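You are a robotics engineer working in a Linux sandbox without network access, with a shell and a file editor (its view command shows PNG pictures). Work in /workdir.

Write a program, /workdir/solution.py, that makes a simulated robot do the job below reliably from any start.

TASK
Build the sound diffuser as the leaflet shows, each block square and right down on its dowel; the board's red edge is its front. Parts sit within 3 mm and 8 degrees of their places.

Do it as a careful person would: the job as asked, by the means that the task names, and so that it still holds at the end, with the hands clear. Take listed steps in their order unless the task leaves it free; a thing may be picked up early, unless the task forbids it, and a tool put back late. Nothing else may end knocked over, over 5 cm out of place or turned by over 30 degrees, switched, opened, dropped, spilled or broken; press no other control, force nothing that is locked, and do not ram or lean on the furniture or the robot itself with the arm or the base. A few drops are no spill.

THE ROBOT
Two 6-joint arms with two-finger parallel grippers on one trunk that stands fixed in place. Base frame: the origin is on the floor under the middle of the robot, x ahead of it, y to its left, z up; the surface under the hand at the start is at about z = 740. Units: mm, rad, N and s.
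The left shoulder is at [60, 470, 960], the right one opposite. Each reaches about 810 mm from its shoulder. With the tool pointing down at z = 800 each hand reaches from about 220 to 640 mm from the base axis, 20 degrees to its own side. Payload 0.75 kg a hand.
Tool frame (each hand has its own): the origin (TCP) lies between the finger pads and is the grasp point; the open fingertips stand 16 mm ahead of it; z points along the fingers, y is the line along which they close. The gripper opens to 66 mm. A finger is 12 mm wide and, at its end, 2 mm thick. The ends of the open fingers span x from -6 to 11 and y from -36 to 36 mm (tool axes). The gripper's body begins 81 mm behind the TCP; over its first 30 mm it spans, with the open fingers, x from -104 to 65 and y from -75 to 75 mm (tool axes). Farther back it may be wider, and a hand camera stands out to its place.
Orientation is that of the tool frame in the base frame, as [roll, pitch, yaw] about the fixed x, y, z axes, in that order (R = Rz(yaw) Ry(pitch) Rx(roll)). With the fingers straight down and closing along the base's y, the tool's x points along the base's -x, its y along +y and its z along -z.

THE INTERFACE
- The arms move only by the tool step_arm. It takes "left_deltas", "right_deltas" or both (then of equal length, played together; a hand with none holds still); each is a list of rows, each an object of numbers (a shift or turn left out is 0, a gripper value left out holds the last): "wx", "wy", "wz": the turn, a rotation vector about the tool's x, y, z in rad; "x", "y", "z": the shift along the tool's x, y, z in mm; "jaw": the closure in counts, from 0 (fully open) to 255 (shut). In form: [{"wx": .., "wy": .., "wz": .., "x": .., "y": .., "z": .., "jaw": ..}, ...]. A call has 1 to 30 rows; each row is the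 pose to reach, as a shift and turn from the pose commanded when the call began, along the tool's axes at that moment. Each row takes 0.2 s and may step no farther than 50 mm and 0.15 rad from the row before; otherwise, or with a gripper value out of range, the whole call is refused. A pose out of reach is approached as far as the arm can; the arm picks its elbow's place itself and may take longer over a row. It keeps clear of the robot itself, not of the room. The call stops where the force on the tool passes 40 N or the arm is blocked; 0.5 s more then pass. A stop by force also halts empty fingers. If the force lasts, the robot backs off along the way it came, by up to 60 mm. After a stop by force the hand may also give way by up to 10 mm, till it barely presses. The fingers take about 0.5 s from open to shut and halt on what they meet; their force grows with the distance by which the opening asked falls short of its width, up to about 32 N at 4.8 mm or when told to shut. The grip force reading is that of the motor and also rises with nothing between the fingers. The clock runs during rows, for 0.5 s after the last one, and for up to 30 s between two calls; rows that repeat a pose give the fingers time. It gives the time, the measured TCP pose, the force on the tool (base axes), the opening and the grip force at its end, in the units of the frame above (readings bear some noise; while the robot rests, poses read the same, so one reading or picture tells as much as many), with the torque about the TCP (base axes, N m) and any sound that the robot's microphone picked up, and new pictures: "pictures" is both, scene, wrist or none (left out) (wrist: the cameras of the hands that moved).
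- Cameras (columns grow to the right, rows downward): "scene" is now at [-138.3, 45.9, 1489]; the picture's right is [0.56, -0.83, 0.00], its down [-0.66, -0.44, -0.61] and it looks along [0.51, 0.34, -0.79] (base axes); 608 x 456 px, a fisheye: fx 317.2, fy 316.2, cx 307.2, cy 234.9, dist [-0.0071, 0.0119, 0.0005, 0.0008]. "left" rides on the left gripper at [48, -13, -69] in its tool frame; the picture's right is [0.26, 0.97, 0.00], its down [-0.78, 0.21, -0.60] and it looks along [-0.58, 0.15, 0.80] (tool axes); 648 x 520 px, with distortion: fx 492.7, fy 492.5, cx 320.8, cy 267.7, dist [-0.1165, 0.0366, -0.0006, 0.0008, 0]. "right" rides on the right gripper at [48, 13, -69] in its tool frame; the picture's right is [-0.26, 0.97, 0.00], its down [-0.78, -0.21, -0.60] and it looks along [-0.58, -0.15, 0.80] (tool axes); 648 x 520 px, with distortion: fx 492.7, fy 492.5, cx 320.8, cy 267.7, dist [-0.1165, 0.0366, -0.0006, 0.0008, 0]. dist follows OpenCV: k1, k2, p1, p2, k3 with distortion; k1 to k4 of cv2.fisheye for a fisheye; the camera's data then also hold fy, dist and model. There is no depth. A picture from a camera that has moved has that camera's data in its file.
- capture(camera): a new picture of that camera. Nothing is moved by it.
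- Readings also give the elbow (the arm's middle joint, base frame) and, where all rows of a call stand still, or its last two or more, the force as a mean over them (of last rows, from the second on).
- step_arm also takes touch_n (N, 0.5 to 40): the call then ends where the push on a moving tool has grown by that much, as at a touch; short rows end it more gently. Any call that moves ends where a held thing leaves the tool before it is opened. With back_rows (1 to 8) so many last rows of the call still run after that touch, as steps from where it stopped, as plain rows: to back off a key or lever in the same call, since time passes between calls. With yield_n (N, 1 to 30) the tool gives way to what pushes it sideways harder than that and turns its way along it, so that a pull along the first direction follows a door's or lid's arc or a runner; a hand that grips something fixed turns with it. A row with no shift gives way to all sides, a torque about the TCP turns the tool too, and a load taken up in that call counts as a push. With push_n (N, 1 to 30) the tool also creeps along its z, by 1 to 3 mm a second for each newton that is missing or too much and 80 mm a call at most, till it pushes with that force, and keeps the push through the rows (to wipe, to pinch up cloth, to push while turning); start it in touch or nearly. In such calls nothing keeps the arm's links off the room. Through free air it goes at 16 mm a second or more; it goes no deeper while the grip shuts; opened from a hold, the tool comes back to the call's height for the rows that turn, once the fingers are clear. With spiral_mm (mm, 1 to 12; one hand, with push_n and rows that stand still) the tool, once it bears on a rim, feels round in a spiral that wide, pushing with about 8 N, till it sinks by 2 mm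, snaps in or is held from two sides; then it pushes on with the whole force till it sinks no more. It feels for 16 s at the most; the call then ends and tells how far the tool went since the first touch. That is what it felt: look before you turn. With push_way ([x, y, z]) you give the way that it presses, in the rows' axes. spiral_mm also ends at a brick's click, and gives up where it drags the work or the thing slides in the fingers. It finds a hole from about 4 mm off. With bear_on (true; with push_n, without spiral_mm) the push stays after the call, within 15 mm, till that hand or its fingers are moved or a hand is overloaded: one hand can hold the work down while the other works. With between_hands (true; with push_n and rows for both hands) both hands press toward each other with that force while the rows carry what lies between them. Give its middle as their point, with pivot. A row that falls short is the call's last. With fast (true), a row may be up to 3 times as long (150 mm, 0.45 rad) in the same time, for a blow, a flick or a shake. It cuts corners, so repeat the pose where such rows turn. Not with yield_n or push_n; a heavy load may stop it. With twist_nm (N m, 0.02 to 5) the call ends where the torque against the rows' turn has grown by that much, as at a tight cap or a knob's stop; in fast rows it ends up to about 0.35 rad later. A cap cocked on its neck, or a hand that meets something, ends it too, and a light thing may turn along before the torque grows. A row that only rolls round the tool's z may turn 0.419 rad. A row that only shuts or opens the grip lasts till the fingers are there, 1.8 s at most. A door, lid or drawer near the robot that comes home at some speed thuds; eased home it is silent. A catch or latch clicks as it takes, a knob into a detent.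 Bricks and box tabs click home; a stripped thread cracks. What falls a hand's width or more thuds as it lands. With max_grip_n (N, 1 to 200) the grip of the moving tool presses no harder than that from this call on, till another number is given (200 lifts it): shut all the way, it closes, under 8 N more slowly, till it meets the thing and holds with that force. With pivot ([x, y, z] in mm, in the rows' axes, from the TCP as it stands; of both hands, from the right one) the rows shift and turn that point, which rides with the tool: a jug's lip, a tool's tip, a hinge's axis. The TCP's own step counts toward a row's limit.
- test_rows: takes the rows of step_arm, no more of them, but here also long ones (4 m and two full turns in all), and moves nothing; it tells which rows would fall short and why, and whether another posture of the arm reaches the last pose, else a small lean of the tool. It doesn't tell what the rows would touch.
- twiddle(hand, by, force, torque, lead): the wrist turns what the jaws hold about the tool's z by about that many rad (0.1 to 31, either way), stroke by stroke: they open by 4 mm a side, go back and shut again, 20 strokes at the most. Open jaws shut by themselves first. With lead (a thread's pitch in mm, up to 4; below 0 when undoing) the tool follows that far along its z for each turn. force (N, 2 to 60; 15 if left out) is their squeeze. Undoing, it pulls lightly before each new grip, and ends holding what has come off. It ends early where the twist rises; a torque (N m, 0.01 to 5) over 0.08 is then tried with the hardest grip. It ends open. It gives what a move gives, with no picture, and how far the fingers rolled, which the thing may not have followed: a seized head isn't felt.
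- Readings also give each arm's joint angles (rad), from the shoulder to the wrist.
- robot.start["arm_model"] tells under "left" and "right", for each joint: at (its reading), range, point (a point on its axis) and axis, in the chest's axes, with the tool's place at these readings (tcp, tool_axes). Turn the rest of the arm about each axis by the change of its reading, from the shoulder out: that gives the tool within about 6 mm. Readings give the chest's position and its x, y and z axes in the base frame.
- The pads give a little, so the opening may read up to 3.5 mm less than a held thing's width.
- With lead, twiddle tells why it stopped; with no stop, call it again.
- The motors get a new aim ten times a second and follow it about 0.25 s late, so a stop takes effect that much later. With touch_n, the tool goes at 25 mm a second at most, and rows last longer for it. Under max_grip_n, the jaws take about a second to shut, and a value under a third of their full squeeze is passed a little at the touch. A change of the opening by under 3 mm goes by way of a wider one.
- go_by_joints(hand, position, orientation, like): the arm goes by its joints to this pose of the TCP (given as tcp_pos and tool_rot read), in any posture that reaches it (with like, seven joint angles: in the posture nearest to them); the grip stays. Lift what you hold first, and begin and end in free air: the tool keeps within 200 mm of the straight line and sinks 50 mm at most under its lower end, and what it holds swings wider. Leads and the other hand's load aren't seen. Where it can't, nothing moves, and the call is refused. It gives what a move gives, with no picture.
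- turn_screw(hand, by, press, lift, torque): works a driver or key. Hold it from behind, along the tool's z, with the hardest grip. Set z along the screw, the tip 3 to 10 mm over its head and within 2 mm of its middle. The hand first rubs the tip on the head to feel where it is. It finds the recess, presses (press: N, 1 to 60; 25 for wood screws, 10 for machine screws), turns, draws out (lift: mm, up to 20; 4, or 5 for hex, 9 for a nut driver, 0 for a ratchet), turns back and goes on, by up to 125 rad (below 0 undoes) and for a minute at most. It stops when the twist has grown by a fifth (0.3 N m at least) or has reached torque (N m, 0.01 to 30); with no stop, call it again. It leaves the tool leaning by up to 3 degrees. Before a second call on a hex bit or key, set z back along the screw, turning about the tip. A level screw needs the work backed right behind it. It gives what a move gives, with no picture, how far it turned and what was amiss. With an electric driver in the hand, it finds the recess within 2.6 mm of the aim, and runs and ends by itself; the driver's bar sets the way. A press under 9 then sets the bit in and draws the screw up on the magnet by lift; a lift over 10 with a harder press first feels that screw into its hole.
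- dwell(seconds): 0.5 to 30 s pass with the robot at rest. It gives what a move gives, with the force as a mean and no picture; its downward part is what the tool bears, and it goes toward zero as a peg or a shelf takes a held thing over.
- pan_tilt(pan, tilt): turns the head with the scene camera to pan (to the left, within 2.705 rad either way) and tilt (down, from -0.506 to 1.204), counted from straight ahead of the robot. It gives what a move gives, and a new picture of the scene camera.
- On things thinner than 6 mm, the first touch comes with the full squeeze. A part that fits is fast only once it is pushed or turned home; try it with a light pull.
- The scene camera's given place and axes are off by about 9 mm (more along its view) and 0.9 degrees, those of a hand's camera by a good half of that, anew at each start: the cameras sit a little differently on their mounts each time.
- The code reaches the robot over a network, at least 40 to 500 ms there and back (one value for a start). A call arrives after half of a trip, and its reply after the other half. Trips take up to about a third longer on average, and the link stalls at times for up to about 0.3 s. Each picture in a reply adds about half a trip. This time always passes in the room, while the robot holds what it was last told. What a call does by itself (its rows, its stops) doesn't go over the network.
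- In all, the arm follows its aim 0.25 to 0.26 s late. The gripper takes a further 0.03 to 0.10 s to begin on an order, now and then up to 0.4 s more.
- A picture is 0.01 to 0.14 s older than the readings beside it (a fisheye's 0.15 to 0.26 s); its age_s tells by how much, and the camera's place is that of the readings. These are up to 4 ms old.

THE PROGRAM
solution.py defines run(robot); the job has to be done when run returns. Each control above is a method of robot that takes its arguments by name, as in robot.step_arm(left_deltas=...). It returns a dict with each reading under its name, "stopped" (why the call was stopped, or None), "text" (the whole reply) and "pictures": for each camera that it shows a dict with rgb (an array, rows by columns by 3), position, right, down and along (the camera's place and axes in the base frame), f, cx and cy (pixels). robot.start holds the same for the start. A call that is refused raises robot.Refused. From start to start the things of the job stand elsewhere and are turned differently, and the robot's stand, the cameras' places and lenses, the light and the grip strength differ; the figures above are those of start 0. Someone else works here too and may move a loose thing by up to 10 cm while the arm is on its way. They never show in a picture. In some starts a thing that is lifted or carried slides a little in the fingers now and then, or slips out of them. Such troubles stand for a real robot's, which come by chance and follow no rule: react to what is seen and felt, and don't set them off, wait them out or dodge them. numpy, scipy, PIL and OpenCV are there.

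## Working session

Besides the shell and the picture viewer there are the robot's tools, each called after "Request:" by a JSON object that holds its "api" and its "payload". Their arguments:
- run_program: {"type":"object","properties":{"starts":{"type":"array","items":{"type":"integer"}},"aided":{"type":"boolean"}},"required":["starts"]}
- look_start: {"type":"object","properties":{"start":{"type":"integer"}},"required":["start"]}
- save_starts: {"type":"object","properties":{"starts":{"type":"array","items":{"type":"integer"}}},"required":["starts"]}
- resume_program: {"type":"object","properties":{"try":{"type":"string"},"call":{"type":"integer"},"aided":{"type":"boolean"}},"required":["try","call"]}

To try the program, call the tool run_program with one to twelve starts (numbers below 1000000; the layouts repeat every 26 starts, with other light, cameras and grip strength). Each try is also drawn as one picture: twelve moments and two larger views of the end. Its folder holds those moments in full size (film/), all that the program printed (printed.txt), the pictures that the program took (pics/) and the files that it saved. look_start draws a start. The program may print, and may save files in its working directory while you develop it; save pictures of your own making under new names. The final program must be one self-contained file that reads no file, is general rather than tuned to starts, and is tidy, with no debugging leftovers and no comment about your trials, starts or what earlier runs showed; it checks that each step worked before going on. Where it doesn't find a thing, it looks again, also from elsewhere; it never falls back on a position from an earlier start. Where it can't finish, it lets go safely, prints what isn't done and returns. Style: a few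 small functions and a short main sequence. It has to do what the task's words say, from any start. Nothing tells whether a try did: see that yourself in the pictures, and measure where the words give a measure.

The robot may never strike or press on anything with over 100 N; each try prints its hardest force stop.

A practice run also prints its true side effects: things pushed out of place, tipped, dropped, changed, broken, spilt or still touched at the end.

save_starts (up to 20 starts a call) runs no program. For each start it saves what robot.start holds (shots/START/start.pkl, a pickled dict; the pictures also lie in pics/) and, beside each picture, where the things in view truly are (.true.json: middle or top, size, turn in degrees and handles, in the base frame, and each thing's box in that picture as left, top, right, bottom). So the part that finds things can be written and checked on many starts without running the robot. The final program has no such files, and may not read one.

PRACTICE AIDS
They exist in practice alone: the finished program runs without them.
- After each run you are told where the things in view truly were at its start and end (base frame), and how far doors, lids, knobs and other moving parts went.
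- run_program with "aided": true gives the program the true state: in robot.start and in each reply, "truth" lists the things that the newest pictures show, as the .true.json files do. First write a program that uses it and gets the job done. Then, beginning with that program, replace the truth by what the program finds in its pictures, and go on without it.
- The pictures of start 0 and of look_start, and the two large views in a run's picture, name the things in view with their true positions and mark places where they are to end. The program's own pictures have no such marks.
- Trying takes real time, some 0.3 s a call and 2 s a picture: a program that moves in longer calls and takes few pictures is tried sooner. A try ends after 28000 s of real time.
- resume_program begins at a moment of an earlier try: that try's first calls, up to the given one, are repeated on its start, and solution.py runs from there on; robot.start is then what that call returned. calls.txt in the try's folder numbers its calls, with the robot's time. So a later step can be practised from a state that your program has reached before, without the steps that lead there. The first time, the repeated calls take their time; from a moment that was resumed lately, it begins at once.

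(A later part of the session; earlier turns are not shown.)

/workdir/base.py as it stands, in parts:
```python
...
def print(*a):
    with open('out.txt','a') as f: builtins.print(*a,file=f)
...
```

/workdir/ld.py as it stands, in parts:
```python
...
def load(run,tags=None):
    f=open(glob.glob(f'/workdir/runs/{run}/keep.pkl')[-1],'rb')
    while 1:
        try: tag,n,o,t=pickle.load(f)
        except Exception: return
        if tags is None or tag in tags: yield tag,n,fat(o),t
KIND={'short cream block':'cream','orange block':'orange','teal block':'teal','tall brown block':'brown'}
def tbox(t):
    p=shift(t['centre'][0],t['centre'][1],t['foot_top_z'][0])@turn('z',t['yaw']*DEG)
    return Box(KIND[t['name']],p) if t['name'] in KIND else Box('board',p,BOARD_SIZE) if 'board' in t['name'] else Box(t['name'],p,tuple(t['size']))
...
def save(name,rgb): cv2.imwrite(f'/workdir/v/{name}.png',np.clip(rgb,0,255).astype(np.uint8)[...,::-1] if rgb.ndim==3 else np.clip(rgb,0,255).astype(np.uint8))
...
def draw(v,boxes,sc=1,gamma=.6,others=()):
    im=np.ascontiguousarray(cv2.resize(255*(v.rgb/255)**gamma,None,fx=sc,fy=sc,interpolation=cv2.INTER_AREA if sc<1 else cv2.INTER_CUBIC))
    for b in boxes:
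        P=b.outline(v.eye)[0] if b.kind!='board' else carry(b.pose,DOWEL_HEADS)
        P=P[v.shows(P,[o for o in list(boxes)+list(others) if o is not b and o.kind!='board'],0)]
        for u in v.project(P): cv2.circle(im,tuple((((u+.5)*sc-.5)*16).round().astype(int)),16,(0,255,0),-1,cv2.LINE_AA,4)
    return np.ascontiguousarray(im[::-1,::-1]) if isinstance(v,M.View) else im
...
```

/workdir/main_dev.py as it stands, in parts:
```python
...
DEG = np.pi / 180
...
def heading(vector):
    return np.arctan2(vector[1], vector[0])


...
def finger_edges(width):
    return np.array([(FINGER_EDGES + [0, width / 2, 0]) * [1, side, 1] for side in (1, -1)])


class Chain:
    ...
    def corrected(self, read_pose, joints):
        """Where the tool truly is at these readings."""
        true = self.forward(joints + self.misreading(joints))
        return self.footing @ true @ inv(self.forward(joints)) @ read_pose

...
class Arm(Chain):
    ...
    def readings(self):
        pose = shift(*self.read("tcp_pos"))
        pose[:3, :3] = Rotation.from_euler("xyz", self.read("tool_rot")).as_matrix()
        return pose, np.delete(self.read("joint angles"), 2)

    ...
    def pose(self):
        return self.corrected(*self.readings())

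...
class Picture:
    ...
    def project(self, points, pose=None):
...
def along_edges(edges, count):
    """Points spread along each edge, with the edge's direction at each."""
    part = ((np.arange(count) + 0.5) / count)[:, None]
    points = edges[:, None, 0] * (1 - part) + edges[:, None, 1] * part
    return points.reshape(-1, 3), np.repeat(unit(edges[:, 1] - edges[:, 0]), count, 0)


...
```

```bash
cd /workdir && cat src/c_view.py src/d_find.py
```

```text
# ---------------------------------------------------------------- pictures

WORK_AREA = ((200.0, 790.0), (-270.0, 500.0))
# The lamp's shade: the height of its mouth, and its radius at several depths.
SHADE_HEIGHT, SHADE = 1301.0, ((0, 84), (25, 67), (50, 52), (85, 40), (116, 25))


class Picture:
    """A picture with its lens and the camera's pose."""

    def __init__(self, picture):
        self.lens, self.grey = picture, None
        self.pose = shift(*picture["position"])
        self.pose[:3, :3] = np.c_[picture["right"], picture["down"], picture["along"]]
        self.clear = np.pad(np.ones(np.subtract(self.rgb.shape[:2], 8), np.uint8), 4)

    @property
    def rgb(self):
        return np.asarray(self.lens["rgb"], np.float32)

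    @property
    def eye(self):
        return self.pose[:3, 3]

    def colours(self):
        """For each kind of block, the pixels that have its colour."""
        grey = table_grey([self]) if self.grey is None else self.grey
        red, green, blue = cv2.split(np.log((cv2.GaussianBlur(self.rgb, (0, 0), 1.2) / grey + 0.02)))
        warm, yellow = red - green, green - blue
        masks = {"cream": (yellow > 0.17) & (warm < 0.75 * yellow) & (warm > -0.05),
                 "orange": (warm > 0.48) & (yellow > 0.5 * warm),
                 "teal": warm < -0.22,
                 "brown": (warm > 0.14) & (warm < 0.5) & (abs(yellow - 0.85 * warm) < 0.5 * warm)}
        masks["shadow"] = masks["cream"] & (green < -0.7)
        return {kind: mask.astype(np.uint8) for kind, mask in masks.items()}

    def project(self, points, pose=None):
        local = carry(inv(self.pose if pose is None else pose), points)
        flat = local[..., :2] / np.maximum(local[..., 2:], 1)
        radius, k = norm(flat, axis=-1, keepdims=True) + 1e-9, self.lens["dist"]
        if self.lens["model"] == "fisheye":
            angle = np.arctan(radius)
            flat = flat / radius * angle * np.polyval(np.r_[k[::-1], 1], angle ** 2)
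        else:
            square, skew = np.minimum(radius, 1.5) ** 2, np.array([k[3], k[2]])
            flat = (flat * (np.polyval([k[4], k[1], k[0], 1], square) + 2 * (flat @ skew)[..., None])
                    + square * skew)
        return flat * [self.lens["f"], self.lens["fy"]] + [self.lens["cx"], self.lens["cy"]]

    def at(self, image, points):
        return pixels(image, self.project(points))

    def shows(self, points, boxes=(), margin=1.5):
        seen = self.at(self.clear, points) > 0.99
        for box in boxes:
            seen &= ~box.hides(self.eye, points, margin)
        return seen


class View(Picture):
    """A picture from a hand's camera."""

    def __init__(self, arm, picture):
        super().__init__(picture)
        self.arm, self.readings, self.width = arm, arm.readings(), arm.read("width")
        self.frame, self.load = self.clear, arm.load
        self.locate()

    def locate(self):
        """Places the camera, and masks the fingers and their load, by the arm's calibration."""
        self.pose = self.arm.corrected(*self.readings) @ self.arm.mount
        self.grey, self.clear = self.arm.grey, self.frame.copy()
        shapes = [[outer[1] + 900 * unit(outer[0] - outer[1]), outer[1], inner[0],
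                   inner[0] + 900 * unit(inner[1] - inner[0])]
                  for outer, _, inner in self.project(finger_edges(self.width), self.arm.mount)]
        shapes += [self.project(self.load.surface(), self.arm.mount)] if self.load else []
        for shape in map(cv2.convexHull, map(np.int32, shapes)):
            cv2.fillPoly(self.clear, [shape], 0)
            cv2.polylines(self.clear, [shape], True, 0, 12)


def pixels(image, places):
    """The image's values at pixel places of any shape; zero outside of it."""
    flat = np.clip(places.reshape(-1, 2), -9, 9999).astype(np.float32)
    rows = np.pad(flat, ((0, 512 - len(flat) % 512), (0, 0))).reshape(-1, 512, 2)
    values = cv2.remap(image, rows, None, cv2.INTER_LINEAR).reshape((-1,) + image.shape[2:])
    return values[:len(flat)].reshape(places.shape[:-1] + image.shape[2:])


def plane(z, step):
    return lattice(*(np.arange(*span, step) for span in WORK_AREA), [z])[:, :, 0]


def table_grey(pictures):
    grid = lattice(np.arange(310, 680, 10), np.arange(-70, 390, 10), [TABLE]).reshape(-1, 3)
    rgb = np.vstack([each.at(cv2.blur(each.rgb, (5, 5)), grid[each.shows(grid)]) for each in pictures]) + 1
    return np.median(rgb / rgb[:, 1:2], axis=0) * np.median(rgb[:, 1])


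def along_edges(edges, count):
    """Points spread along each edge, with the edge's direction at each."""
    part = ((np.arange(count) + 0.5) / count)[:, None]
    points = edges[:, None, 0] * (1 - part) + edges[:, None, 1] * part
    return points.reshape(-1, 3), np.repeat(unit(edges[:, 1] - edges[:, 0]), count, 0)


def find_edges(rgb, places, normals, span, mask=None):
    """Seeks an edge along each normal, if given one where the mask ends. Gives offsets and contrasts."""
    offsets = np.arange(-span - 5, span + 5.1, 0.5)
    grid = (places[:, None, None] + offsets[:, None, None] * normals[:, None, None]
            + np.arange(-4, 5)[:, None] * (normals[:, ::-1] * [-1, 1])[:, None, None])
    grid = np.clip(grid, 0, np.subtract(rgb.shape[1::-1], 1))
    profile = pixels(rgb, grid).mean(2)
    slope = (ndimage.gaussian_filter1d(profile, 2, axis=1, order=1)
             / (ndimage.gaussian_filter1d(profile, 12, axis=1) + 6))
    shade = slope.mean(2)
    contrast = 7 * np.sqrt(shade ** 2 + 4 * ((slope - shade[..., None]) ** 2).sum(2))
    peaks = (contrast == ndimage.maximum_filter1d(contrast, 3, axis=1)) & (abs(offsets) <= span)
    if mask is not None:
        window = np.r_[[1] * 8, [0] * 13] / 8
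        inside, outside = (ndimage.correlate1d(pixels(mask, grid).mean(2), each, mode="nearest")
                           for each in (window, window[::-1]))
        peaks &= inside - outside * (contrast < 0.25) > 0.55
    best = np.maximum((contrast * peaks / (1 + (offsets / span) ** 2)).argmax(1), 1)
    rows = np.arange(len(best))
    before, here, after = (contrast[rows, best + k] for k in (-1, 0, 1))
    fine = np.clip((before - after) / np.minimum(before - 2 * here + after, -1e-9), -1, 1) / 4
    return offsets[best] + fine, here * peaks[rows, best]


def dowel_heads(picture, guesses, span):
    """Centres each guess on a bright disc within span. Gives the points and which were found."""
    bright = picture.rgb @ np.float32([0.6, 1, -0.6]) + 6
    ticks = np.arange(-span - 7, span + 7.1, 0.5)
    patch = lattice(ticks, ticks, [0])[:, :, 0]
    values = ndimage.gaussian_filter(picture.at(bright, guesses[:, None, None] + patch), (0, 4, 4))
    values *= norm(patch, axis=2) <= span
    points = guesses + patch.reshape(-1, 3)[values.reshape(len(guesses), -1).argmax(1)]
    patch = patch[norm(patch, axis=2) < 7]
    radius = norm(patch, axis=1)
    for _ in range(3):
        values = picture.at(bright, points[:, None] + patch)
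        values /= np.maximum(np.median(values[:, radius < 2], axis=1, keepdims=True), 1)
        weights = np.clip((values - 0.55) / 0.15, 0, 1) * (radius < 5.5)
        points = points + weights @ patch / np.maximum(weights.sum(1, keepdims=True), 1)
    area = weights.sum(1) / 4
    return points, (area > 28) & (area < 64)


def find_board(picture):
    """The board's pose and its dowels' heads, by the dowels' pattern and the red edge, or None."""
    grid = plane(TABLE + DOWEL_HEADS[0, 2], 2)
    bright = np.log(picture.at(picture.rgb @ np.float32([0.6, 1, -0.6]), grid).clip(0) + 12)
    ring = abs(np.hypot(*np.mgrid[-5:6, -5:6]) - 4.5) < 0.5
    spots = ndimage.gaussian_filter(bright, 0.8) - ndimage.percentile_filter(bright, 85, footprint=ring)
    heads = grid[(spots == ndimage.maximum_filter(spots, 9)) & (spots > 0.15) & picture.shows(grid)]
    strip = lattice(np.arange(-70, 71, 20), np.arange(-95, -74, 2), [BOARD_SIZE[2]])[:, :, 0]
    best, most = None, 8
    for a, b in itertools.permutations(heads, 2):
        if abs(norm(b - a) - 2 * PITCH) > 9:
            continue
        for dowel in DOWEL_HEADS[[0, 1, 4, 5, 8, 9, 12]]:
            pose = shift(*a) @ turn("z", heading(b - a)) @ shift(*-dowel)
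            apart = norm(carry(pose, DOWEL_HEADS)[:, None] - heads, axis=2)
            score = np.clip(1 - (apart.min(1) / 14) ** 2, 0, 1).sum()
            if score > most:
                rgb = picture.at(picture.rgb, carry(pose, strip)) + 5
                if np.sum((rgb[..., 0] / rgb[..., 1]).max(1) > 1.6) >= 4:
                    best, most = (pose, heads[apart.argmin(1)], apart.min(1) < 12), score
    return best


def find_lamp(picture, slack):
    """Points on and left of the lamp over the left elbow, or None. Its height may look off by slack."""
    angles = np.arange(0, 360, 7.5) * DEG
    circle = np.c_[0 * angles, np.cos(angles), np.sin(angles)]
    rings = [carry(turn("y", -7.5 * DEG) @ shift(depth), radius * circle) for depth, radius in SHADE]
    blue = np.log(picture.rgb[..., 2] + 10)
    slope = np.sqrt(ndimage.gaussian_gradient_magnitude(blue, picture.lens["f"] / 230))
    middle, yaw = np.array([300.0, 410.0, SHADE_HEIGHT]), 43 * DEG
    for step, count in ((4, 28), (1, 8)):
        ticks, tries = np.arange(-count, count + 1) * step, []
        places = middle + lattice(ticks, ticks, ticks[abs(ticks) <= slack]).reshape(-1, 1, 3)
        for way in yaw + np.arange(-5, 6) * step * DEG:
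            scores = picture.at(slope, places + carry(turn("z", way), rings[0][::min(step, 2)])).mean(1)
            tries.append((scores.max(), places[scores.argmax(), 0], way))
        score, middle, yaw = max(tries, key=operator.itemgetter(0))
    note("lamp", middle, round(yaw / DEG, 1), round(score, 2))
    pole = lattice([150], [-50], np.arange(-500, 20, 10)).reshape(-1, 3)
    lamp = carry(shift(*middle[:2], SHADE_HEIGHT) @ turn("z", yaw), np.vstack(rings + [pole])[::2])
    return np.vstack([lamp + [0, left, 0] for left in (0, 40, 80)]) if score > 0.25 else None


# ---------------------------------------------------------------- calibration

def sight_board(view):
    """The camera's pose in the board's frame, if nearly all dowels are in the picture."""
    found = find_board(view)
    if found is None or found[2].sum() < 13:
        return None
    heads, good = dowel_heads(view, found[1], 2)
    good &= found[2]
    if good.sum() < 10:
        return None
    guess, seen = inv(found[0]) @ view.pose, view.project(heads[good])
    fit = least_squares(lambda step: (view.project(DOWEL_HEADS[good], nudge(guess, step)) - seen).ravel(),
                        np.zeros(6), loss="soft_l1", f_scale=0.2, x_scale=[1] * 3 + [0.003] * 3)
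    return nudge(guess, fit.x) if np.median(abs(fit.fun)) < 0.3 else None


def sight_fingers(views):
    """Finds the open fingers, which stay put from view to view. Gives a measure of a mount's misfit."""
    view, rgb = views[0], np.mean([view.rgb for view in views], axis=0)
    points, ways = along_edges(finger_edges(WIDE_OPEN).reshape(-1, 2, 3), 10)
    slope = ndimage.gaussian_gradient_magnitude(np.log(rgb.sum(2) + 20), 3)
    ticks = np.arange(-18, 18.1, 1.2)
    shifts = lattice(ticks, ticks, ticks).reshape(-1, 1, 3)
    score = np.sqrt(pixels(slope, view.project(points - shifts, view.arm.bracket))).sum(1)
    mount = shift(*shifts[score.argmax(), 0]) @ view.arm.bracket

    def misfit(trial):
        return ((view.project(points, trial) - places) * normals).sum(1)[good] - offsets[good]

    for span in (10, 5, 3):
        places = view.project(points, mount)
        normals = unit(view.project(points + 0.1 * ways, mount) - places)[:, ::-1] * [-1, 1]
        offsets, contrast = find_edges(rgb, places, normals, span)
        good = (contrast > 0.15) & (pixels(view.frame, places) > 0.99)
        mount = shift(*least_squares(lambda step: misfit(shift(*step) @ mount), np.zeros(3),
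                                     loss="soft_l1").x) @ mount
    return misfit


def calibrate(arms, views, board_pose):
    """Fits both arms' errors and the board's pose to the views. Gives the board."""
    sights = [(view, sight) for view in views if (sight := sight_board(view)) is not None]
    if any(sum(view.arm is arm for view, _ in sights) < 4 for arm in arms):
        raise Trouble("the board shows in too few pictures")
    fingers = [sight_fingers([view for view in views if view.arm is arm]) for arm in arms]
    spread = np.r_[np.tile(ERROR_SPREAD, len(arms)), 50, 50, 0.2]
    heads = shift(z=DOWEL_HEADS[0, 2])

    def adopt(values):
        for arm, errors in zip(arms, np.split((values * spread)[:-3], len(arms))):
            arm.adopt(errors)
        x, y, yaw = (values * spread)[-3:]
        return nudge(board_pose, [x, y, 0, 0, 0, yaw])

    def misfit(values):
        board = adopt(values)
        parts = [gap(board @ heads, view.arm.corrected(*view.readings) @ view.arm.mount @ inv(sight) @ heads)
                 / np.repeat([0.3, 0.08 * DEG], 3) for view, sight in sights]
        return np.concatenate(parts + [measure(arm.mount) for arm, measure in zip(arms, fingers)] + [values])

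    fit = least_squares(misfit, np.zeros(len(spread)), loss="soft_l1", f_scale=2.5, max_nfev=25, ftol=1e-4)
    board = Box("board", adopt(fit.x), BOARD_SIZE)
    for view in views:
        view.locate()
    note("calibrated", len(sights), len(views), fit.nfev, np.round(fit.fun[:6 * len(sights)].reshape(-1, 6).std(0), 2), np.round(np.median(abs(fit.fun[6 * len(sights):-len(spread)])), 2), np.round(fit.x, 1), board.middle, heading(board.pose[:, 0]) / DEG)
    if np.median(abs(fit.fun[:6 * len(sights)])) > 2:
        adopt(0 * fit.x)
        raise Trouble("the pictures of the board do not agree")
    return board


def viewpoints(arm, point, rolls, ranges, swings):
    """Tool poses from which the point shows between the fingertips, the steepest first."""
    slant = np.arctan2(*(arm.bracket - PINCH)[[0, 2], 3] * [1, -1])
    for lean, swing, roll, distance in itertools.product(range(0, 50, 7), swings, rolls, ranges):
        sight = pointing(heading(point - arm.shoulder) + swing * DEG, lean * DEG)
        pose = (shift(*point) @ sight @ shift(z=-distance) @ turn("z", -arm.sign * roll * DEG)
                @ turn("x", -arm.sign * 8 * DEG) @ turn("y", slant) @ inv(PINCH))
        if pose[2, 3] > TABLE + 165 and 240 < pose[0, 3] < 610 and arm.reaches(pose, 3):
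            if pose[2, 2] < -0.65 and np.all(abs(arm.inverse(pose)[[3, 5]]) < [1.0, 2.4]):
                yield pose


def varied(arm, poses, count):
    """So many of the poses, with postures as unlike as can be."""
    joints = np.array([arm.inverse(pose) for pose in poses]) * [3, 3, 2, 1, 1.5, 1]
    chosen = [0]
    while len(chosen) < min(count, len(poses)):
        chosen.append(norm(joints[:, None] - joints[chosen], axis=2).min(1).argmax())
    return [poses[k] for k in sorted(chosen, key=lambda k: joints[k, 5])]


# ---------------------------------------------------------------- finding the blocks

# How far a fit may move a thing, in mm and rad.
ON_TABLE = np.array([10, 10, 0.01, 1e-4, 1e-4, 0.3])
CLOSE_BY = np.array([2, 2, 1.5, 1e-4, 1e-4, 0.02])
BARELY = np.array([2, 2, 0.1, 1e-4, 1e-4, 0.006])
ON_DOWEL = np.array([0.7, 0.7, 4, 1e-4, 1e-4, 0.05])
ANYHOW = np.array([10, 10, 10, 0.3, 0.3, 0.3])
IN_HAND = np.array([3, 0.3, 3, 0.005, 0.04, 0.005])


def trace(view, box, things, span):
    """Points on the box's visible outline, their normals, and how many mm off the picture has them."""
    points, ways, normals = box.outline(view.eye)
    seen = view.shows(points, but(things, box))
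    points, ways, normals = points[seen], ways[seen], normals[seen]
    places = view.project(points)
    across = unit(view.project(points + 0.1 * ways) - places)[:, ::-1] * [-1, 1]
    scale = ((view.project(points + 0.1 * normals) - places) * across).sum(1) * 10
    reach = max(2, round(span * view.lens["f"] / norm(box.middle - view.eye)))
    offsets, contrast = find_edges(view.rgb, places, across * np.sign(scale)[:, None], reach,
                                   view.colours.get(box.kind))
    offsets /= abs(scale)
    good = (contrast > 0.08) & view.shows(points + offsets[:, None] * normals)
    return points, normals, np.where(good, offsets, np.inf)


def robust_step(rows, offsets, prior, spread, scale):
    """The step that best explains the offsets, held toward the prior; far-off ones count little."""
    good = np.isfinite(offsets)
    rows, offsets, step = rows[good], offsets[good], np.zeros(len(spread))
    for width in (scale, scale / 2, scale / 3, scale / 4):
        weighted = rows.T / (1 + ((offsets - rows @ step) / width) ** 2) ** 2 / (1.2 * width) ** 2
        step = np.linalg.solve(weighted @ rows + np.diag(spread ** -2.0),
                               weighted @ offsets + prior / spread ** 2)
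    return step


def fit(views, boxes, things, spread, spans=(6, 3, 1.5), axes=np.eye(3)):
    """Moves the boxes, all as one, onto their outlines in the views. Tells which points match."""
    guess, axes = boxes[0].frame, np.kron(np.eye(2), axes)
    for span in spans:
        traces = [trace(view, box, things, span) for view in views for box in boxes]
        points, normals, offsets = map(np.concatenate, zip(*traces))
        frame, rows = boxes[0].frame, np.c_[normals, np.cross(points - boxes[0].middle, normals)] @ axes
        step = robust_step(rows, offsets, gap(frame, guess) @ axes, spread, span)
        for box in boxes:
            box.pose = nudge(frame, axes @ step) @ inv(frame) @ box.pose
    return abs(offsets - rows @ step) < 0.6 * span


def share(matches):
    return matches.sum() / max(len(matches), 12)


def refuted(matches):
    return np.sum(~matches) > max(0.55 * len(matches), 15)


def best_views(views, block, things, count=5):
    showing = [view for view in views if view.shows(block.middle, things)]
    return sorted(showing, key=lambda view: unit(block.middle - view.eye)[2])[:count]


def resting(kind, x, y, yaw, lying):
    pose = shift(x, y, TABLE) @ turn("z", yaw)
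    if lying:
        pose = pose @ shift(-HEIGHT[kind] / 2, 0, SIDE / 2) @ turn("y", np.pi / 2)
    return Box(kind, pose)


def likely_blocks(views, kind, lying):
    """Blocks of this kind wherever the views agree on a top face of its colour and size."""
    length, height = (HEIGHT[kind], SIDE) if lying else (SIDE, HEIGHT[kind])
    grid, votes, voters = plane(TABLE + height, 2), 0.0, 0.2
    for view in views:
        top, foot = view.project(grid), view.project(grid - [0, 0, height - 4])
        solid = np.uint8(sum(view.colours.values()) >= view.clear)
        own = pixels(view.colours[kind] & view.clear, top)
        votes = votes + own * (1 - pixels(1 - solid, foot))
        voters = voters + pixels(view.clear, top) * (1 - 0.7 * (pixels(solid, top) > own))
    agreed, scores, yaws = np.float32(votes / voters), [], np.arange(0, 180 if lying else 90, 6) * DEG
    ticks = np.arange(-int(length / 4) - 12, int(length / 4) + 13) * 2
    for yaw in yaws:
        beyond = (abs(carry(turn("z", -yaw), lattice(ticks, ticks, [0])[:, :, 0]))
                  - [length / 2, SIDE / 2, SIDE]).max(2)
        inside, around = beyond < -1, abs(beyond - 4) < 3
        scores.append(cv2.filter2D(agreed, -1, inside / inside.sum() - around / around.sum()))
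    best = np.max(scores, axis=0)
    peaks = (best == ndimage.maximum_filter(best, 17)) & (best > 0.35)
    return [resting(kind, x, y, yaw, lying)
            for (x, y, _), yaw in zip(grid[peaks], yaws[np.argmax(scores, axis=0)[peaks]])]


def seek_board(views, board, riders):
    """The motion of the board after which the tops of the things on it best have their colours."""
    ticks, tries = np.arange(-120, 121, 4), []
    shifts = lattice(ticks, ticks, [0]).reshape(-1, 1, 3)
    face = lattice((-0.6, 0.6), (-0.6, 0.6), [1]).reshape(-1, 3)
    for yaw in np.arange(-45, 46, 3) * DEG:
        spin = board.pose @ turn("z", yaw) @ inv(board.pose)
        tops = [carry(spin @ box.frame, face * box.half) for box in riders]
        score = sum((view.at(view.colours[box.kind], top + shifts).sum(1)
                     for view in views for box, top in zip(riders, tops)), np.zeros(len(shifts)))
        score = ndimage.gaussian_filter(score.reshape(len(ticks), -1), 1)
        tries.append((score.max(), shift(*shifts[score.argmax(), 0]) @ spin))
    return max(tries, key=operator.itemgetter(0))[1]


def find_tumbled(views, kind, known, ground):
    """A block of this kind that lies anyhow, on or against other things; or None."""
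    corner, step = np.r_[ground.min(0) - 50, TABLE], 6
    grid = lattice(*map(np.arange, corner, np.r_[ground.max(0) + 50, TABLE + 170], [step] * 3))
    likely = sum(view.at(view.colours[kind] & view.clear, grid) for view in views) > 1
    likely[likely] = distances(grid[likely], known).min(0) > 1
    seen = np.array([view.shows(grid[likely], known) for view in views])
    coloured = np.array([view.at(view.colours[kind], grid[likely]) for view in views])
    agreed = np.zeros(likely.shape)
    agreed[likely] = ((seen * coloured).sum(0) / (seen.sum(0) + 0.5)) ** 2
    middle = grid.reshape(-1, 3)[ndimage.gaussian_filter(agreed, 2, mode="constant").argmax()]
    body = lattice((-1, 1), (-1, 1), (-1, 0, 1)).reshape(-1, 3) * (Box(kind, None).half - 3)
    chance, found = np.random.default_rng(0), []
    for _ in range(8):
        frame = shift(*middle)
        for far, wide in ((12, 2.0), (7, 0.4), (4, 0.2), (2, 0.1)):
            steps = chance.normal(0, np.repeat([far, wide], 3), (6000, 6))
            points = Rotation.from_rotvec(steps[:, 3:]).as_matrix() @ frame[:3, :3] @ body.T
            points += (frame[:3, 3] + steps[:, :3] - corner)[..., None]
            score = ndimage.map_coordinates(agreed, points.swapaxes(0, 1) / step, order=1).sum(1)
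            frame = nudge(frame, steps[score.argmax()])
        block = Box(kind, frame @ shift(z=-HEIGHT[kind] / 2))
        if showing := best_views(views, block, known, 8):
            found.append((share(fit(showing, [block], known, ANYHOW, (10, 8, 6, 4, 3, 2))), block))
    note("tumbled", kind, middle, [round(each[0], 2).item() for each in found])
    best, block = max(found, key=operator.itemgetter(0), default=(0, None))
    return block if best > 0.5 else None


def kinds(blocks):
    return collections.Counter(block.kind for block in blocks)


def find_blocks(views, known, wanted):
    """Blocks of the wanted kinds that stand or lie flat on the table, besides the known things."""
    found = []

    def score(block):
        showing = best_views(views, block, known + found)
        if not showing or distances(block.middle, known + found).min() < 10:
            return 0
        return share(fit(showing, [block], known + found, ON_TABLE, (6, 3, 2)))

    likely = [block for kind in wanted for lying in (False, True)
              for block in likely_blocks(views, kind, lying)]
    for block in sorted(likely, key=score, reverse=True):
        note("candidate", block.kind, block.upright, block.middle, round(score(block), 2))
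        if block.kind in wanted - kinds(found) and score(block) > 0.55:
            found.append(block)
    return found


def is_reversed(views, block, things):
    """Whether the block's hole, a spot of light and shade, shows at its head rather than at its foot."""
    ticks, evidence = np.arange(-9, 10), 0.0
    for view, end in itertools.product(views, (1, -1)):
        points = carry(block.frame, lattice(ticks, ticks, [end * block.half[2]])[:, :, 0])
        facing = end * unit(view.eye - points[9, 9]) @ block.pose[:3, 2]
        if facing > 0.3 and view.shows(points, but(things, block)).all():
            face = ndimage.gaussian_filter(np.log(view.at(view.rgb, points).sum(2) + 10), 1.2)[3:-3, 3:-3]
            note("hole", block.kind, block.middle.round(), end, round(facing, 2), round(np.ptp(face), 2)) if np.ptp(face) > 0.5 or abs(block.pose[2, 2]) < 0.7 else 0
            evidence += end * facing * np.clip(np.ptp(face) - 0.2 - 0.4 * facing, -0.3, 0.3)
    return evidence > 0
```

```bash
cd /workdir && tail -3 drop2.txt; grep -c . drop2.txt; grep -i fail drop2.txt | head; cat dev.py; cat ld.py; cat seg.sh; cat calls.py; ls runs/028_start1048
```

```text
187 023_start228 orange [472. -79.] [0. 0. 1.] board[530. 133.] d95 or O or O 5s
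188 023_start224 cream [307.  71.] [-0.3 -1.   0. ] board[477. 148.] d58 C C 4s
189 023_start221 teal [336. 188.] [ 0.3 -1.   0. ] board[532. 132.] d77 T T T T 11s
144
import sys; sys.path.insert(0,'/workdir')
import pickle,time,shutil,traceback,copy,numpy as np,cv2
import main_dev as M
np.set_printoptions(suppress=True,linewidth=250,precision=2)
import os,re
DROPS=float(open("/workdir/drops.txt").read())
class Rec:
    def __init__(s,robot): s.robot=robot; s.start=robot.start; s.Refused=robot.Refused; s.log=[]; s.n=0; s.t=0; s.truth=None; s.drop=None
    def __getattr__(s,k):
        f=getattr(s.robot,k)
        def g(**kw):
            if k=='step_arm' and s.drop is not None and s.side+'_deltas' in kw:
                (key,rows),=kw.items()
                if s.drop>=len(rows): s.drop-=len(rows)
                else:
                    f(**{key:rows[:s.drop+1]}); f(**{key:[dict(jaw=90)]*3+[dict(jaw=255)]*3}); s.drop=None; s.n+=3
                    r=dict(s.robot.dwell(seconds=1)); r['stopped']='practice drop'; M.note('DROP',r[key[:-6]+'tcp_pos']); return r
            r=f(**kw); s.n+=1; s.t=r.get('time',s.t); s.truth=r.get('truth',s.truth)
            s.log.append((k,kw,{a:b for a,b in r.items() if a!='pictures'}))
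            ex=[l for l in r['text'].split('\n') if l.split(':')[0] not in r and l!='taken']
            if ex or r.get('stopped') or 'sound' in r['text']: M.note('REPLY',k,ex,r.get('stopped'),[l for l in r['text'].split('\n') if 'sound' in l])
            return r
        return g
def slim(o):
    if isinstance(o,M.Arm): c=M.Chain(o.name); c.adopt(o.errors.copy()); c.lamp=o.lamp; c.grey=o.grey; c.lamp_margin=o.lamp_margin; c.lamp_doubt=o.lamp_doubt; return c
    if isinstance(o,M.View): return dict(view=1,arm=slim(o.arm),readings=o.readings,width=o.width,pose=o.pose.copy(),lens={k:v for k,v in o.lens.items() if k!='rgb'},png=cv2.imencode('.png',o.rgb.astype(np.uint8))[1],sight=getattr(o,'sight',None),load=copy.deepcopy(o.load))
    if isinstance(o,(list,tuple)): return [slim(x) for x in o]
    return copy.deepcopy(o)
def run(robot):
    shutil.copy('/workdir/main_dev.py','main_used.py')
    r=Rec(robot); f=open('out.txt','w'); K=open('keep.pkl','wb'); t0=time.time()
    def note(*a): print(f'[{r.n} {r.t:.0f}s]',*a,file=f,flush=True)
    def keep(tag,o):
        if tag=='board' and len(o[0])>3: return
        pickle.dump((tag,r.n,slim(o),r.truth),K); K.flush()
    M.note=note; M.keep=keep; M.REC=r
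    note("cwd",os.getcwd())
    if DROPS and int((re.findall(r"start(\d+)",os.getcwd()) or [0])[-1])>=1000:
        rng=np.random.default_rng(); put=M.put; take=M.take; op=M.Arm.open
        def open2(arm,w):
            r.drop=None; op(arm,w)
            if w==0 and rng.random()<DROPS: r.drop=int(rng.integers(5,35)); r.side=arm.name
        M.Arm.open=open2
    try: M.run(r)
    except Exception: note(traceback.format_exc()); print('CRASH',traceback.format_exc()[-120:])
    finally:
        note('real',round(time.time()-t0),'cpu',round(time.process_time())); pickle.dump(r.log,open('rec.pkl','wb'))
import sys,pickle,glob,json,cv2,numpy as np
sys.path.insert(0,'/workdir')
import main_dev as M
from main_dev import *
np.set_printoptions(suppress=True,linewidth=220,precision=2)
M.note=lambda *a: None
M.keep=lambda *a: None
def fat(o):
    if isinstance(o,dict) and o.get('view'):
        v=M.View.__new__(M.View); pic=dict(o['lens']); pic['rgb']=cv2.imdecode(o['png'],1)
        M.Picture.__init__(v,pic); v.arm,v.readings,v.width,v.sight=o['arm'],o['readings'],o['width'],o['sight']; v.frame=v.clear; v.load=o.get('load'); v.arm.grey=getattr(v.arm,'grey',None); fat(v.arm); v.locate(); v.kept=o['pose']; return v
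    if isinstance(o,M.Chain): o.lamp_doubt=getattr(o,'lamp_doubt',0); o.adopt(np.r_[o.errors,np.zeros(40)][:len(M.ERROR_SPREAD)])
    if isinstance(o,list): return [fat(x) for x in o]
    return o
def load(run,tags=None):
    f=open(glob.glob(f'/workdir/runs/{run}/keep.pkl')[-1],'rb')
    while 1:
        try: tag,n,o,t=pickle.load(f)
        except Exception: return
        if tags is None or tag in tags: yield tag,n,fat(o),t
KIND={'short cream block':'cream','orange block':'orange','teal block':'teal','tall brown block':'brown'}
def tbox(t):
    p=shift(t['centre'][0],t['centre'][1],t['foot_top_z'][0])@turn('z',t['yaw']*DEG)
    return Box(KIND[t['name']],p) if t['name'] in KIND else Box('board',p,BOARD_SIZE) if 'board' in t['name'] else Box(t['name'],p,tuple(t['size']))
def layout(s):
    T={}
    for c in ['scene','left','right']:
        for t in json.load(open(f'/workdir/shots/{s%26}/pics/000_{c}.true.json'))['things']: T[(t['name'],tuple(t['centre']))]=t
    B=[tbox(t) for t in T.values()]
    return [b for b in B if b.kind=='board'][0],[b for b in B if b.kind in HEIGHT]
def save(name,rgb): cv2.imwrite(f'/workdir/v/{name}.png',np.clip(rgb,0,255).astype(np.uint8)[...,::-1] if rgb.ndim==3 else np.clip(rgb,0,255).astype(np.uint8))
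def tile(ims,cols):
    ims=list(ims)
    while len(ims)%cols: ims.append(ims[0]*0)
    return np.vstack([np.hstack(ims[i:i+cols]) for i in range(0,len(ims),cols)])
def survey(run):
    _,_,(arms,views,board),_=next(load(run,('survey',)))
    for a in arms:
        mine=[v for v in views if v.arm.name==a.name]; a.grey=table_grey(mine)
        for v in mine: v.arm=a; v.locate()
    return arms,views,board
def draw(v,boxes,sc=1,gamma=.6,others=()):
    im=np.ascontiguousarray(cv2.resize(255*(v.rgb/255)**gamma,None,fx=sc,fy=sc,interpolation=cv2.INTER_AREA if sc<1 else cv2.INTER_CUBIC))
    for b in boxes:
        P=b.outline(v.eye)[0] if b.kind!='board' else carry(b.pose,DOWEL_HEADS)
        P=P[v.shows(P,[o for o in list(boxes)+list(others) if o is not b and o.kind!='board'],0)]
        for u in v.project(P): cv2.circle(im,tuple((((u+.5)*sc-.5)*16).round().astype(int)),16,(0,255,0),-1,cv2.LINE_AA,4)
    return np.ascontiguousarray(im[::-1,::-1]) if isinstance(v,M.View) else im
def dtrace(v,boxes,things,span=2,sc=1,mask=False):
    im=255*(v.rgb/255)**.7
    if mask: im[...,2]+=70*v.colours[boxes[0].kind]
    im=np.ascontiguousarray(cv2.resize(im,None,fx=sc,fy=sc,interpolation=cv2.INTER_AREA))
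    for b in boxes:
        P,N,O=trace(v,b,things,span); g=np.isfinite(O)
        for u,ok,o in zip(v.project(P+np.where(g,O,0)[:,None]*N),g,O): cv2.circle(im,tuple((((u+.5)*sc-.5)*16).round().astype(int)),20,((0,255,0) if abs(o)<.6 else (255,255,0)) if ok else (255,0,0),-1,cv2.LINE_AA,4)
    return np.ascontiguousarray(im[::-1,::-1])
#!/bin/bash
# seg.sh run from to [exclude regex]
awk -v a=$2 -v b=$3 '{n=substr($1,2)+0} n>=a&&n<=b' runs/$1/out.txt | grep -vE "${4:-candidate}" | sed -E 's/ +/ /g; s/ [0-9]+s\]//; s/\[ ?//g' | cut -c1-170
import pickle,sys,numpy as np
np.set_printoptions(suppress=True,linewidth=220,precision=2)
L=pickle.load(open(f'runs/{sys.argv[1]}/rec.pkl','rb')); a=sys.argv[2]
t0,t1=float(sys.argv[3]),float(sys.argv[4])
for i,(k,kw,r) in enumerate(L):
    if t0<=r.get('time',-1)<=t1: print(i+1,r['time'],k,[(x[0],len(v)) for x,v in kw.items() if 'deltas' in x],r[a+'_tcp_pos'],np.delete(r[a+'_joint angles'],2),r[a+'_width'],r[a+'_finger_force'],r[a+'_ft_force'],[l[:230] for l in r['text'].split('\n') if 'reach' in l or 'sound' in l or 'stop' in l])
calls.txt
film
film.png
keep.pkl
main_used.py
out.txt
pics
printed.txt
rec.pkl
solution.py
```

```bash
cd /workdir && ls -l --time-style=full-iso drop2.txt; cat droptest.py; awk '{s=$NF; sub("s","",s); if (s+0>60) print}' drop2.txt | cut -c1-200
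```

```text
-rw-r--r-- 1 agent agent 12274 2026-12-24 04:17:53.103930839 +0000 drop2.txt
from simplan import *
def nxt(arms,board,B,seats,seated,ground):
    P=Planner(arms,B+[board]+seated+[Dowel(x) for x in seats],B,ground)
    for arms[0].lamp_margin in LAMP_MARGINS:
        mv=next(filter(None,P.moves(seats)),None)
        if mv: return mv
def finish(arms,board,B,seats,seated,ground,kind):
    out=[]
    while any(x.kind==kind for x in seats) and len(out)<14:
        mv=nxt(arms,board,B,seats,seated,ground)
        if not mv: break
        a,b=mv; B.remove(a.block); ins=b.block in seats; k=a.block.kind[0]
        out.append((k.upper() if ins else k+a.arm.name[0])+'_^'[int(b.block.pose[2,2]<-.9)]*(not b.block.upright)+'m'*int(arms[0].lamp_margin<25))
        if ins: seats.remove(b.block); seated.append(b.block)
        else: B.append(b.block)
    return out+['FAIL']*any(x.kind==kind for x in seats)
def case(i):
    rng=np.random.default_rng(i); run,st=ST[rng.integers(len(ST))]; arms,board,B,seats,seated,ground=copy.deepcopy(st)
    mv=nxt(arms,board,B,seats,seated,ground)
    if not mv: return None
    a,b=mv; B.remove(a.block); oth=B+[board]
    for _ in range(999):
        p=a.block.middle+(b.block.middle-a.block.middle)*rng.random()**2+rng.normal(0,60,3); ly=rng.random()<.7; x=resting(a.block.kind,*p[:2],rng.uniform(0,7),ly)
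        if not ly and rng.random()<.5: x.reverse()
        if inset(ground,x.middle)>-25 and distances(carry(x.frame,lattice(*[np.linspace(-1,1,9)]*3).reshape(-1,3)*x.half),oth+fences(ground)[1:]).min()>.5: break
    B.append(x); return run,x,(arms,board,B,seats,seated,ground)
def one(i):
    t=time.time(); c=case(i)
    if not c: return f'{i} NOMOVE'
    run,x,st=c; kind=min((s.kind for s in st[3]),key=HEIGHT.get)
    return f'{i} {run} {x.kind} {x.middle[:2].round()} {x.pose[:3,2].round(1)} board{st[1].middle[:2].round()} d{st[1].distance(x.surface()).min():.0f} '+' '.join(finish(*st,kind))+f' {time.time()-t:.0f}s'
import os
if not os.path.exists('states.pkl'):
    pickle.dump([(d[5:],k[2]) for d in sorted(glob.glob('runs/02[34]*')+glob.glob('runs/022_start1??')) for k in load(d[5:],('state',))],open('states.pkl','wb'))
ST=pickle.load(open('states.pkl','rb'))
if __name__=='__main__':
    import multiprocessing as mp
    for r in mp.Pool(1).imap(one,map(int,sys.argv[1:])): print(r,flush=True)
56 023_start216 brown [503. -20.] [ 1.  -0.1  0. ] board[525. 131.] d36 br_ bl B 66s
57 022_start131 orange [378. -48.] [-0.9 -0.5  0. ] board[538. 140.] d92 ol O or O or O 80s
59 024_start236 orange [285.  92.] [ 0.  0. -1.] board[516. 142.] d112 or O tl br ol_ O 239s
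67 024_start236 orange [642. 207.] [-0.6  0.8  0. ] board[516. 142.] d2 or O or O ol_ O 71s
68 023_start225 orange [562. 273.] [-0.  0. -1.] board[527. 136.] d14 or O tl bl ol_ O 118s
70 024_start229 orange [574. 361.] [ 0.  0. -1.] board[547. 117.] d127 tl tl ol_ ol O 238s
74 022_start152 cream [277. 220.] [-0.8  0.6  0. ] board[523. 128.] d135 C tl C tl tl cl_ C 61s
83 024_start234 teal [382. 110.] [ 1.  -0.1  0. ] board[553. 136.] d43 T T T bl tl_ T 70s
96 024_start237 cream [347. 111.] [0.8 0.6 0. ] board[511. 136.] d52 tl tl cl_ C 99s
108 022_start119 cream [475. 314.] [-1.   0.3  0. ] board[453. 123.] d76 tl bl cl_ C tl br cl_ C 131s
113 023_start215 cream [ 376. -133.] [-0.  0. -1.] board[524. 129.] d156 tl cl C tr tl bl tl cl_ C 158s
142 022_start119 orange [469. -74.] [ 0.  0. -1.] board[452. 122.] d86 or O tl ol O or^ bl ol_ O 273s
150 023_start226 cream [398. 295.] [ 0.  0. -1.] board[517. 128.] d56 cl^ tl cl_ tl cl C 112s
168 023_start221 orange [351. -42.] [ 0. -0. -1.] board[533. 132.] d98 ol O ol_ O 75s
171 024_start236 teal [421. -47.] [-0.  0. -1.] board[514. 143.] d79 T bl tr_ tl T 67s
183 024_start244 orange [474. -63.] [ 0. -0. -1.] board[521. 130.] d77 or O tl bl ol_ ol O 96s
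```

```bash
cd /workdir && grep -n -E "TROUBLE|MOVE|calibrated" runs/028_start1048/out.txt | cut -c1-260 | head -40
```

```text
3:[146 275s] calibrated 22 46 20 [0.68 0.62 0.41 0.64 0.77 0.59] 0.06 [-0.2  0.9  0.  -0.5 -0.7 -0.9  0.3  0.3  0.1 -0.4  0.3  0.3 -0.  -0.1 -0.   0.3 -0.   0.   0.5  0.2 -1.1 -0.1 -0.9 -0.6  0.8 -0.5 -1.  -0.6 -0.1 -0.1  0.3 -0.1  0.9 -0.2  0.  -0.6  0.1 -0.6
41:[146 275s] MOVE cream left [(array([369., -29., 753.]), 42, 8.0, 52.0), (array([586.,  69., 770.]), 42, 11.5, 52.0)] True
61:[181 362s] MOVE cream left [(array([384., 257., 753.]), 0, 2.8, 60.0), (array([508., 107., 771.]), 0, 4.0, 52.0)] True
79:[212 413s] MOVE cream left [(array([361., 336., 753.]), 0, 2.9, 60.0), (array([548., 188., 771.]), 0, 4.0, 52.0)] True
98:[244 468s] MOVE cream left [(array([390., -94., 753.]), 18, 3.2, 60.0), (array([467., 148., 771.]), 18, 6.0, 52.0)] True
105:[258 493s] TROUBLE the cream block hangs by its edge
106:[258 493s] MOVE cream left unload [(array([389., -94., 752.]), 20, -7.0, 0)]
108:[259 498s] TROUBLE the left arm: stopped in row 3 (left hand): the held thing left the tool; the commanded pose is now the measured one
152:[360 698s] MOVE cream left [(array([390., -87., 753.]), 18, 5.5, 60.0), (array([467., 148., 771.]), 18, 6.0, 52.0)] True
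174:[398 784s] MOVE orange left [(array([439., -16., 765.]), 18, 2.3, 60.0), (array([548.,  68., 783.]), 18, 4.8, 52.0)] True
194:[432 843s] MOVE orange left [(array([650., 343., 765.]), 12, 2.4, 60.0), (array([587., 148., 783.]), 12, 2.5, 60.0)] True
220:[474 912s] MOVE orange right [(array([ 550., -134.,  765.]), 6, 5.4, 46.0), (array([404., -42., 765.]), 6, 1.7, 60.0)] False
225:[488 946s] TROUBLE the fingers met something
260:[588 1135s] MOVE orange right [(array([ 550., -134.,  765.]), 6, 5.4, 46.0), (array([404., -42., 765.]), 6, 1.7, 60.0)] False
265:[602 1192s] TROUBLE the fingers met something
300:[703 1394s] MOVE orange right [(array([ 550., -134.,  765.]), 6, 5.4, 46.0), (array([404., -42., 765.]), 6, 1.7, 60.0)] False
305:[717 1450s] TROUBLE the fingers met something
338:[817 1648s] MOVE orange right [(array([ 550., -134.,  765.]), 6, 5.4, 46.0), (array([404., -42., 765.]), 6, 1.7, 60.0)] False
343:[831 1703s] TROUBLE the fingers met something
377:[931 1904s] MOVE orange right [(array([ 550., -134.,  765.]), 6, 5.4, 46.0), (array([404., -42., 765.]), 6, 1.7, 60.0)] False
382:[945 1956s] TROUBLE the fingers met something
416:[1046 2157s] MOVE orange right [(array([ 550., -134.,  765.]), 6, 5.4, 46.0), (array([404., -42., 765.]), 6, 1.7, 60.0)] False
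422:[1061 2214s] TROUBLE the fingers met something
460:[1161 2408s] MOVE orange right [(array([ 550., -134.,  765.]), 6, 5.4, 46.0), (array([404., -42., 765.]), 6, 1.7, 60.0)] False
465:[1175 2465s] TROUBLE the fingers met something
500:[1279 2670s] MOVE orange right [(array([ 550., -134.,  765.]), 6, 5.4, 46.0), (array([404., -42., 765.]), 6, 1.7, 60.0)] False
505:[1293 2726s] TROUBLE the fingers met something
538:[1394 2919s] MOVE orange right [(array([ 550., -134.,  765.]), 6, 5.4, 46.0), (array([404., -42., 765.]), 6, 1.7, 60.0)] False
545:[1410 2979s] TROUBLE the fingers met something
580:[1510 3171s] MOVE orange right [(array([ 550., -134.,  765.]), 6, 5.4, 46.0), (array([404., -42., 765.]), 6, 1.7, 60.0)] False
587:[1526 3230s] TROUBLE the fingers met something
```

```bash
cd /workdir && pkill -f droptest.py; sed -n 220,225p runs/028_start1048/out.txt | cut -c1-200; sed -n 260,265p runs/028_start1048/out.txt | cut -c1-200; sed -n 3,4p runs/028_start1048/out.txt
cat > /tmp/q.py <<'E'
from ld import *
for tag,n,o,t in load('028_start1048',('hover','pre')):
    v,b=o[0],o[1]
    if not t: print(tag,n,'no truth'); continue
    th=t['things'] if isinstance(t,dict) and 'things' in t else t
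    try:
        T=[tbox(x) for x in th if x['name'] in KIND]
    except Exception as e:
        print(type(t), str(t)[:300]); break
    tb=min(T,key=lambda x:norm(x.middle-b.middle))
    print(tag,n,v.arm.name,b.kind,b.middle,b.middle-tb.middle, round(((heading(b.pose[:,0])-heading(tb.pose[:,0]))/DEG+45)%90-45,1), round(heading(tb.pose[:,0])/DEG))
    if n>750: break
E
OMP_NUM_THREADS=1 python3 - < /tmp/q.py
```

```text
[474 912s] MOVE orange right [(array([ 550., -134.,  765.]), 6, 5.4, 46.0), (array([404., -42., 765.]), 6, 1.7, 60.0)] False
[482 933s]   pre 1.0 [-0.71 -0.09  0.  ]
[486 942s]   hover 1.0 [ 0.34 -0.31 -0.05  0.17] 55
[487 944s]   settle [-0.65 -0.25  0.29] [-0.26 -0.13 -0.11]
[488 946s]   down [ 4.32  2.73 16.48]
[488 946s] TROUBLE the fingers met something
[588 1135s] MOVE orange right [(array([ 550., -134.,  765.]), 6, 5.4, 46.0), (array([404., -42., 765.]), 6, 1.7, 60.0)] False
[596 1179s]   pre 1.0 [-0.61 -0.18  0.  ]
[600 1188s]   hover 1.0 [ 0.61 -0.08 -0.22  0.16] 55
[601 1190s]   settle [-0.46 -0.61  0.28] [ 0.04  0.06 -0.02]
[602 1192s]   down [ 5.66  2.65 15.83]
[602 1192s] TROUBLE the fingers met something
[146 275s] calibrated 22 46 20 [0.68 0.62 0.41 0.64 0.77 0.59] 0.06 [-0.2  0.9  0.  -0.5 -0.7 -0.9  0.3  0.3  0.1 -0.4  0.3  0.3 -0.  -0.1 -0.   0.3 -0.   0.   0.5  0.2 -1.1 -0.1 -0.9 -0.6  0.8 -0.5 -1.  -0.6 -0.1 -0.1  0.3 -0.1  0.9 -0.2  0.  -0.6  0.1 -0.6  0.  -0.   0.6 -0.1  0.8 -0.   0.1 -0.  -0.1] [526.35 128.79 749.  ] -90.20570956443508
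[146 275s] lamp [ 301.  411. 1306.] 38.0 0.38
pre 149 left cream [368.61 -28.79 752.5 ] [-4.39 -0.79  0.  ] 0.1 -101
hover 153 left cream [369.07 -28.17 753.02] [-3.93 -0.17  0.52] -0.4 -101
pre 184 left cream [383.95 256.56 752.5 ] [-3.05 -0.44  0.  ] 0.2 90
hover 188 left cream [383.47 256.72 753.09] [-3.53 -0.28  0.59] 0.3 90
pre 215 left cream [360.79 335.76 752.5 ] [-2.21 -0.24  0.  ] -0.8 -126
hover 219 left cream [360.2  335.68 753.41] [-2.8  -0.32  0.91] -0.5 -126
pre 247 left cream [389.91 -93.9  752.5 ] [-4.09 -0.9   0.  ] -0.1 -80
hover 251 left cream [389.77 -93.54 753.41] [-4.23 -0.54  0.91] -0.5 -80
pre 364 left cream [390.24 -87.4  752.5 ] [-4.76 -1.4   0.  ] -0.1 -82
hover 368 left cream [390.01 -87.15 753.23] [-4.99 -1.15  0.73] -0.4 -82
pre 401 left orange [438.6  -16.22 765.  ] [-4.4  -1.22  0.  ] -0.1 -77
hover 405 left orange [438.63 -16.24 765.52] [-4.37 -1.24  0.52] -0.2 -77
pre 435 left orange [650.45 343.22 765.  ] [-2.55 -1.78  0.  ] 0.2 -79
hover 439 left orange [650.1  342.93 765.69] [-2.9  -2.07  0.69] 0.1 -79
pre 479 right orange [404. -42. 765.] [ 36.  -94.  -12.5] 42.9 -99
pre 482 right orange [ 550.16 -133.98  765.  ] [-3.84 -1.98 -0.  ] 0.4 -67
hover 486 right orange [ 549.8  -134.38  764.95] [-4.2  -2.38 -0.05] 0.0 -67
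pre 593 right orange [404. -42. 765.] [ 36.  -94.  -12.5] 42.9 -99
pre 596 right orange [ 549.86 -133.98  765.  ] [-4.14 -1.98 -0.  ] -0.1 -67
hover 600 right orange [ 549.85 -134.24  764.78] [-4.15 -2.24 -0.22] -0.0 -67
pre 708 right orange [404. -42. 765.] [ 36.  -94.  -12.5] 42.9 -99
pre 711 right orange [ 549.84 -134.03  765.  ] [-4.16 -2.03 -0.  ] 0.2 -67
hover 715 right orange [ 549.72 -134.16  764.79] [-4.28 -2.16 -0.21] -0.0 -67
pre 822 right orange [404. -42. 765.] [ 36.  -94.  -12.5] 42.9 -99
```

```bash
cd /workdir && cat > /tmp/q.py <<'E'
from ld import *
for tag,n,o,t in load('028_start1048',('hover',)):
    if n==486:
        v,b=o[0],o[1]
        im=draw(v,[b],1.5)[::-1,::-1].copy()
        pts,_=along_edges(finger_edges(v.width).reshape(-1,2,3),10)
        for u in v.project(pts,v.arm.mount): cv2.circle(im,tuple((((u+.5)*1.5-.5)*16).round().astype(int)),24,(255,0,0),-1,cv2.LINE_AA,4)
        save('h1048b',im[::-1,::-1])
        tool=v.arm.corrected(*v.readings); print(tool,v.width,v.readings[1])
        th=t['things'] if isinstance(t,dict) and 'things' in t else t
        for x in th: print(x['name'],x['centre'],x['size'],x['yaw'])
        break
E
OMP_NUM_THREADS=1 python3 - < /tmp/q.py; python3 calls.py 028_start1048 right 938 950
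```

```text
[[  -0.92   -0.39    0.1   550.9 ]
 [  -0.39    0.92    0.04 -133.78]
 [  -0.11    0.     -0.99  825.86]
 [   0.      0.      0.      1.  ]] 46.1 [ 0.61  0.96  0.81 -0.02  1.24  0.22]
dowelled board [529.0, 130.0, 755.0] [180.0, 180.0, 30.0] -89.0
short cream block [509.0, 110.0, 770.0] [38.0, 38.0, 25.0] 91.0
short cream block [590.0, 71.0, 770.0] [38.0, 38.0, 25.0] -179.0
short cream block [469.0, 149.0, 770.0] [38.0, 38.0, 25.0] 0.0
short cream block [548.0, 190.0, 770.0] [38.0, 38.0, 25.0] -90.0
teal block [347.0, 167.0, 777.0] [38.0, 38.0, 75.0] -74.0
teal block [368.0, 52.0, 777.0] [38.0, 38.0, 75.0] -99.0
orange block [550.0, 70.0, 783.0] [38.0, 38.0, 50.0] 1.0
teal block [472.0, 290.0, 777.0] [38.0, 38.0, 75.0] -96.0
teal block [572.0, 274.0, 777.0] [38.0, 38.0, 75.0] -106.0
tall brown block [540.0, -10.0, 790.0] [38.0, 38.0, 100.0] 145.0
orange block [554.0, -132.0, 765.0] [38.0, 38.0, 50.0] -67.0
orange block [589.0, 151.0, 783.0] [38.0, 38.0, 50.0] -90.0
tall brown block [666.0, 212.0, 790.0] [38.0, 38.0, 100.0] 92.0
tall brown block [613.0, -24.0, 790.0] [38.0, 38.0, 100.0] -82.0
tall brown block [638.0, -128.0, 790.0] [38.0, 38.0, 100.0] -106.0
484 940.7 step_arm [('r', 27)] [554.6, -128.5, 826.3] [ 0.61  0.96  0.81 -0.02  1.24  0.22] 46.1 0.1 [1.7, 0.1, 2.2] []
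485 941.8 dwell [] [554.6, -128.7, 825.8] [ 0.61  0.96  0.81 -0.02  1.24  0.22] 46.1 0.1 [1.5, 1.1, 1.8] []
487 944.1 step_arm [('r', 7)] [554.7, -128.7, 816.5] [ 0.61  0.97  0.82 -0.03  1.22  0.23] 46.1 0.1 [-6.4, -3.7, 1.0] []
488 945.5 step_arm [('r', 4)] [559.3, -125.9, 805.9] [ 0.61  0.99  0.83 -0.03  1.17  0.22] 46.1 0.3 [-0.7, -2.1, 11.8] []
489 946.7 step_arm [('l', 3)] [559.4, -125.9, 805.8] [ 0.61  0.99  0.83 -0.03  1.17  0.22] 46.1 0.6 [-1.2, -1.0, 11.7] []
490 947.5 go_by_joints [] [559.5, -125.9, 805.7] [ 0.61  0.99  0.83 -0.03  1.17  0.22] 46.1 0.2 [-0.8, -1.7, 11.1] []
```

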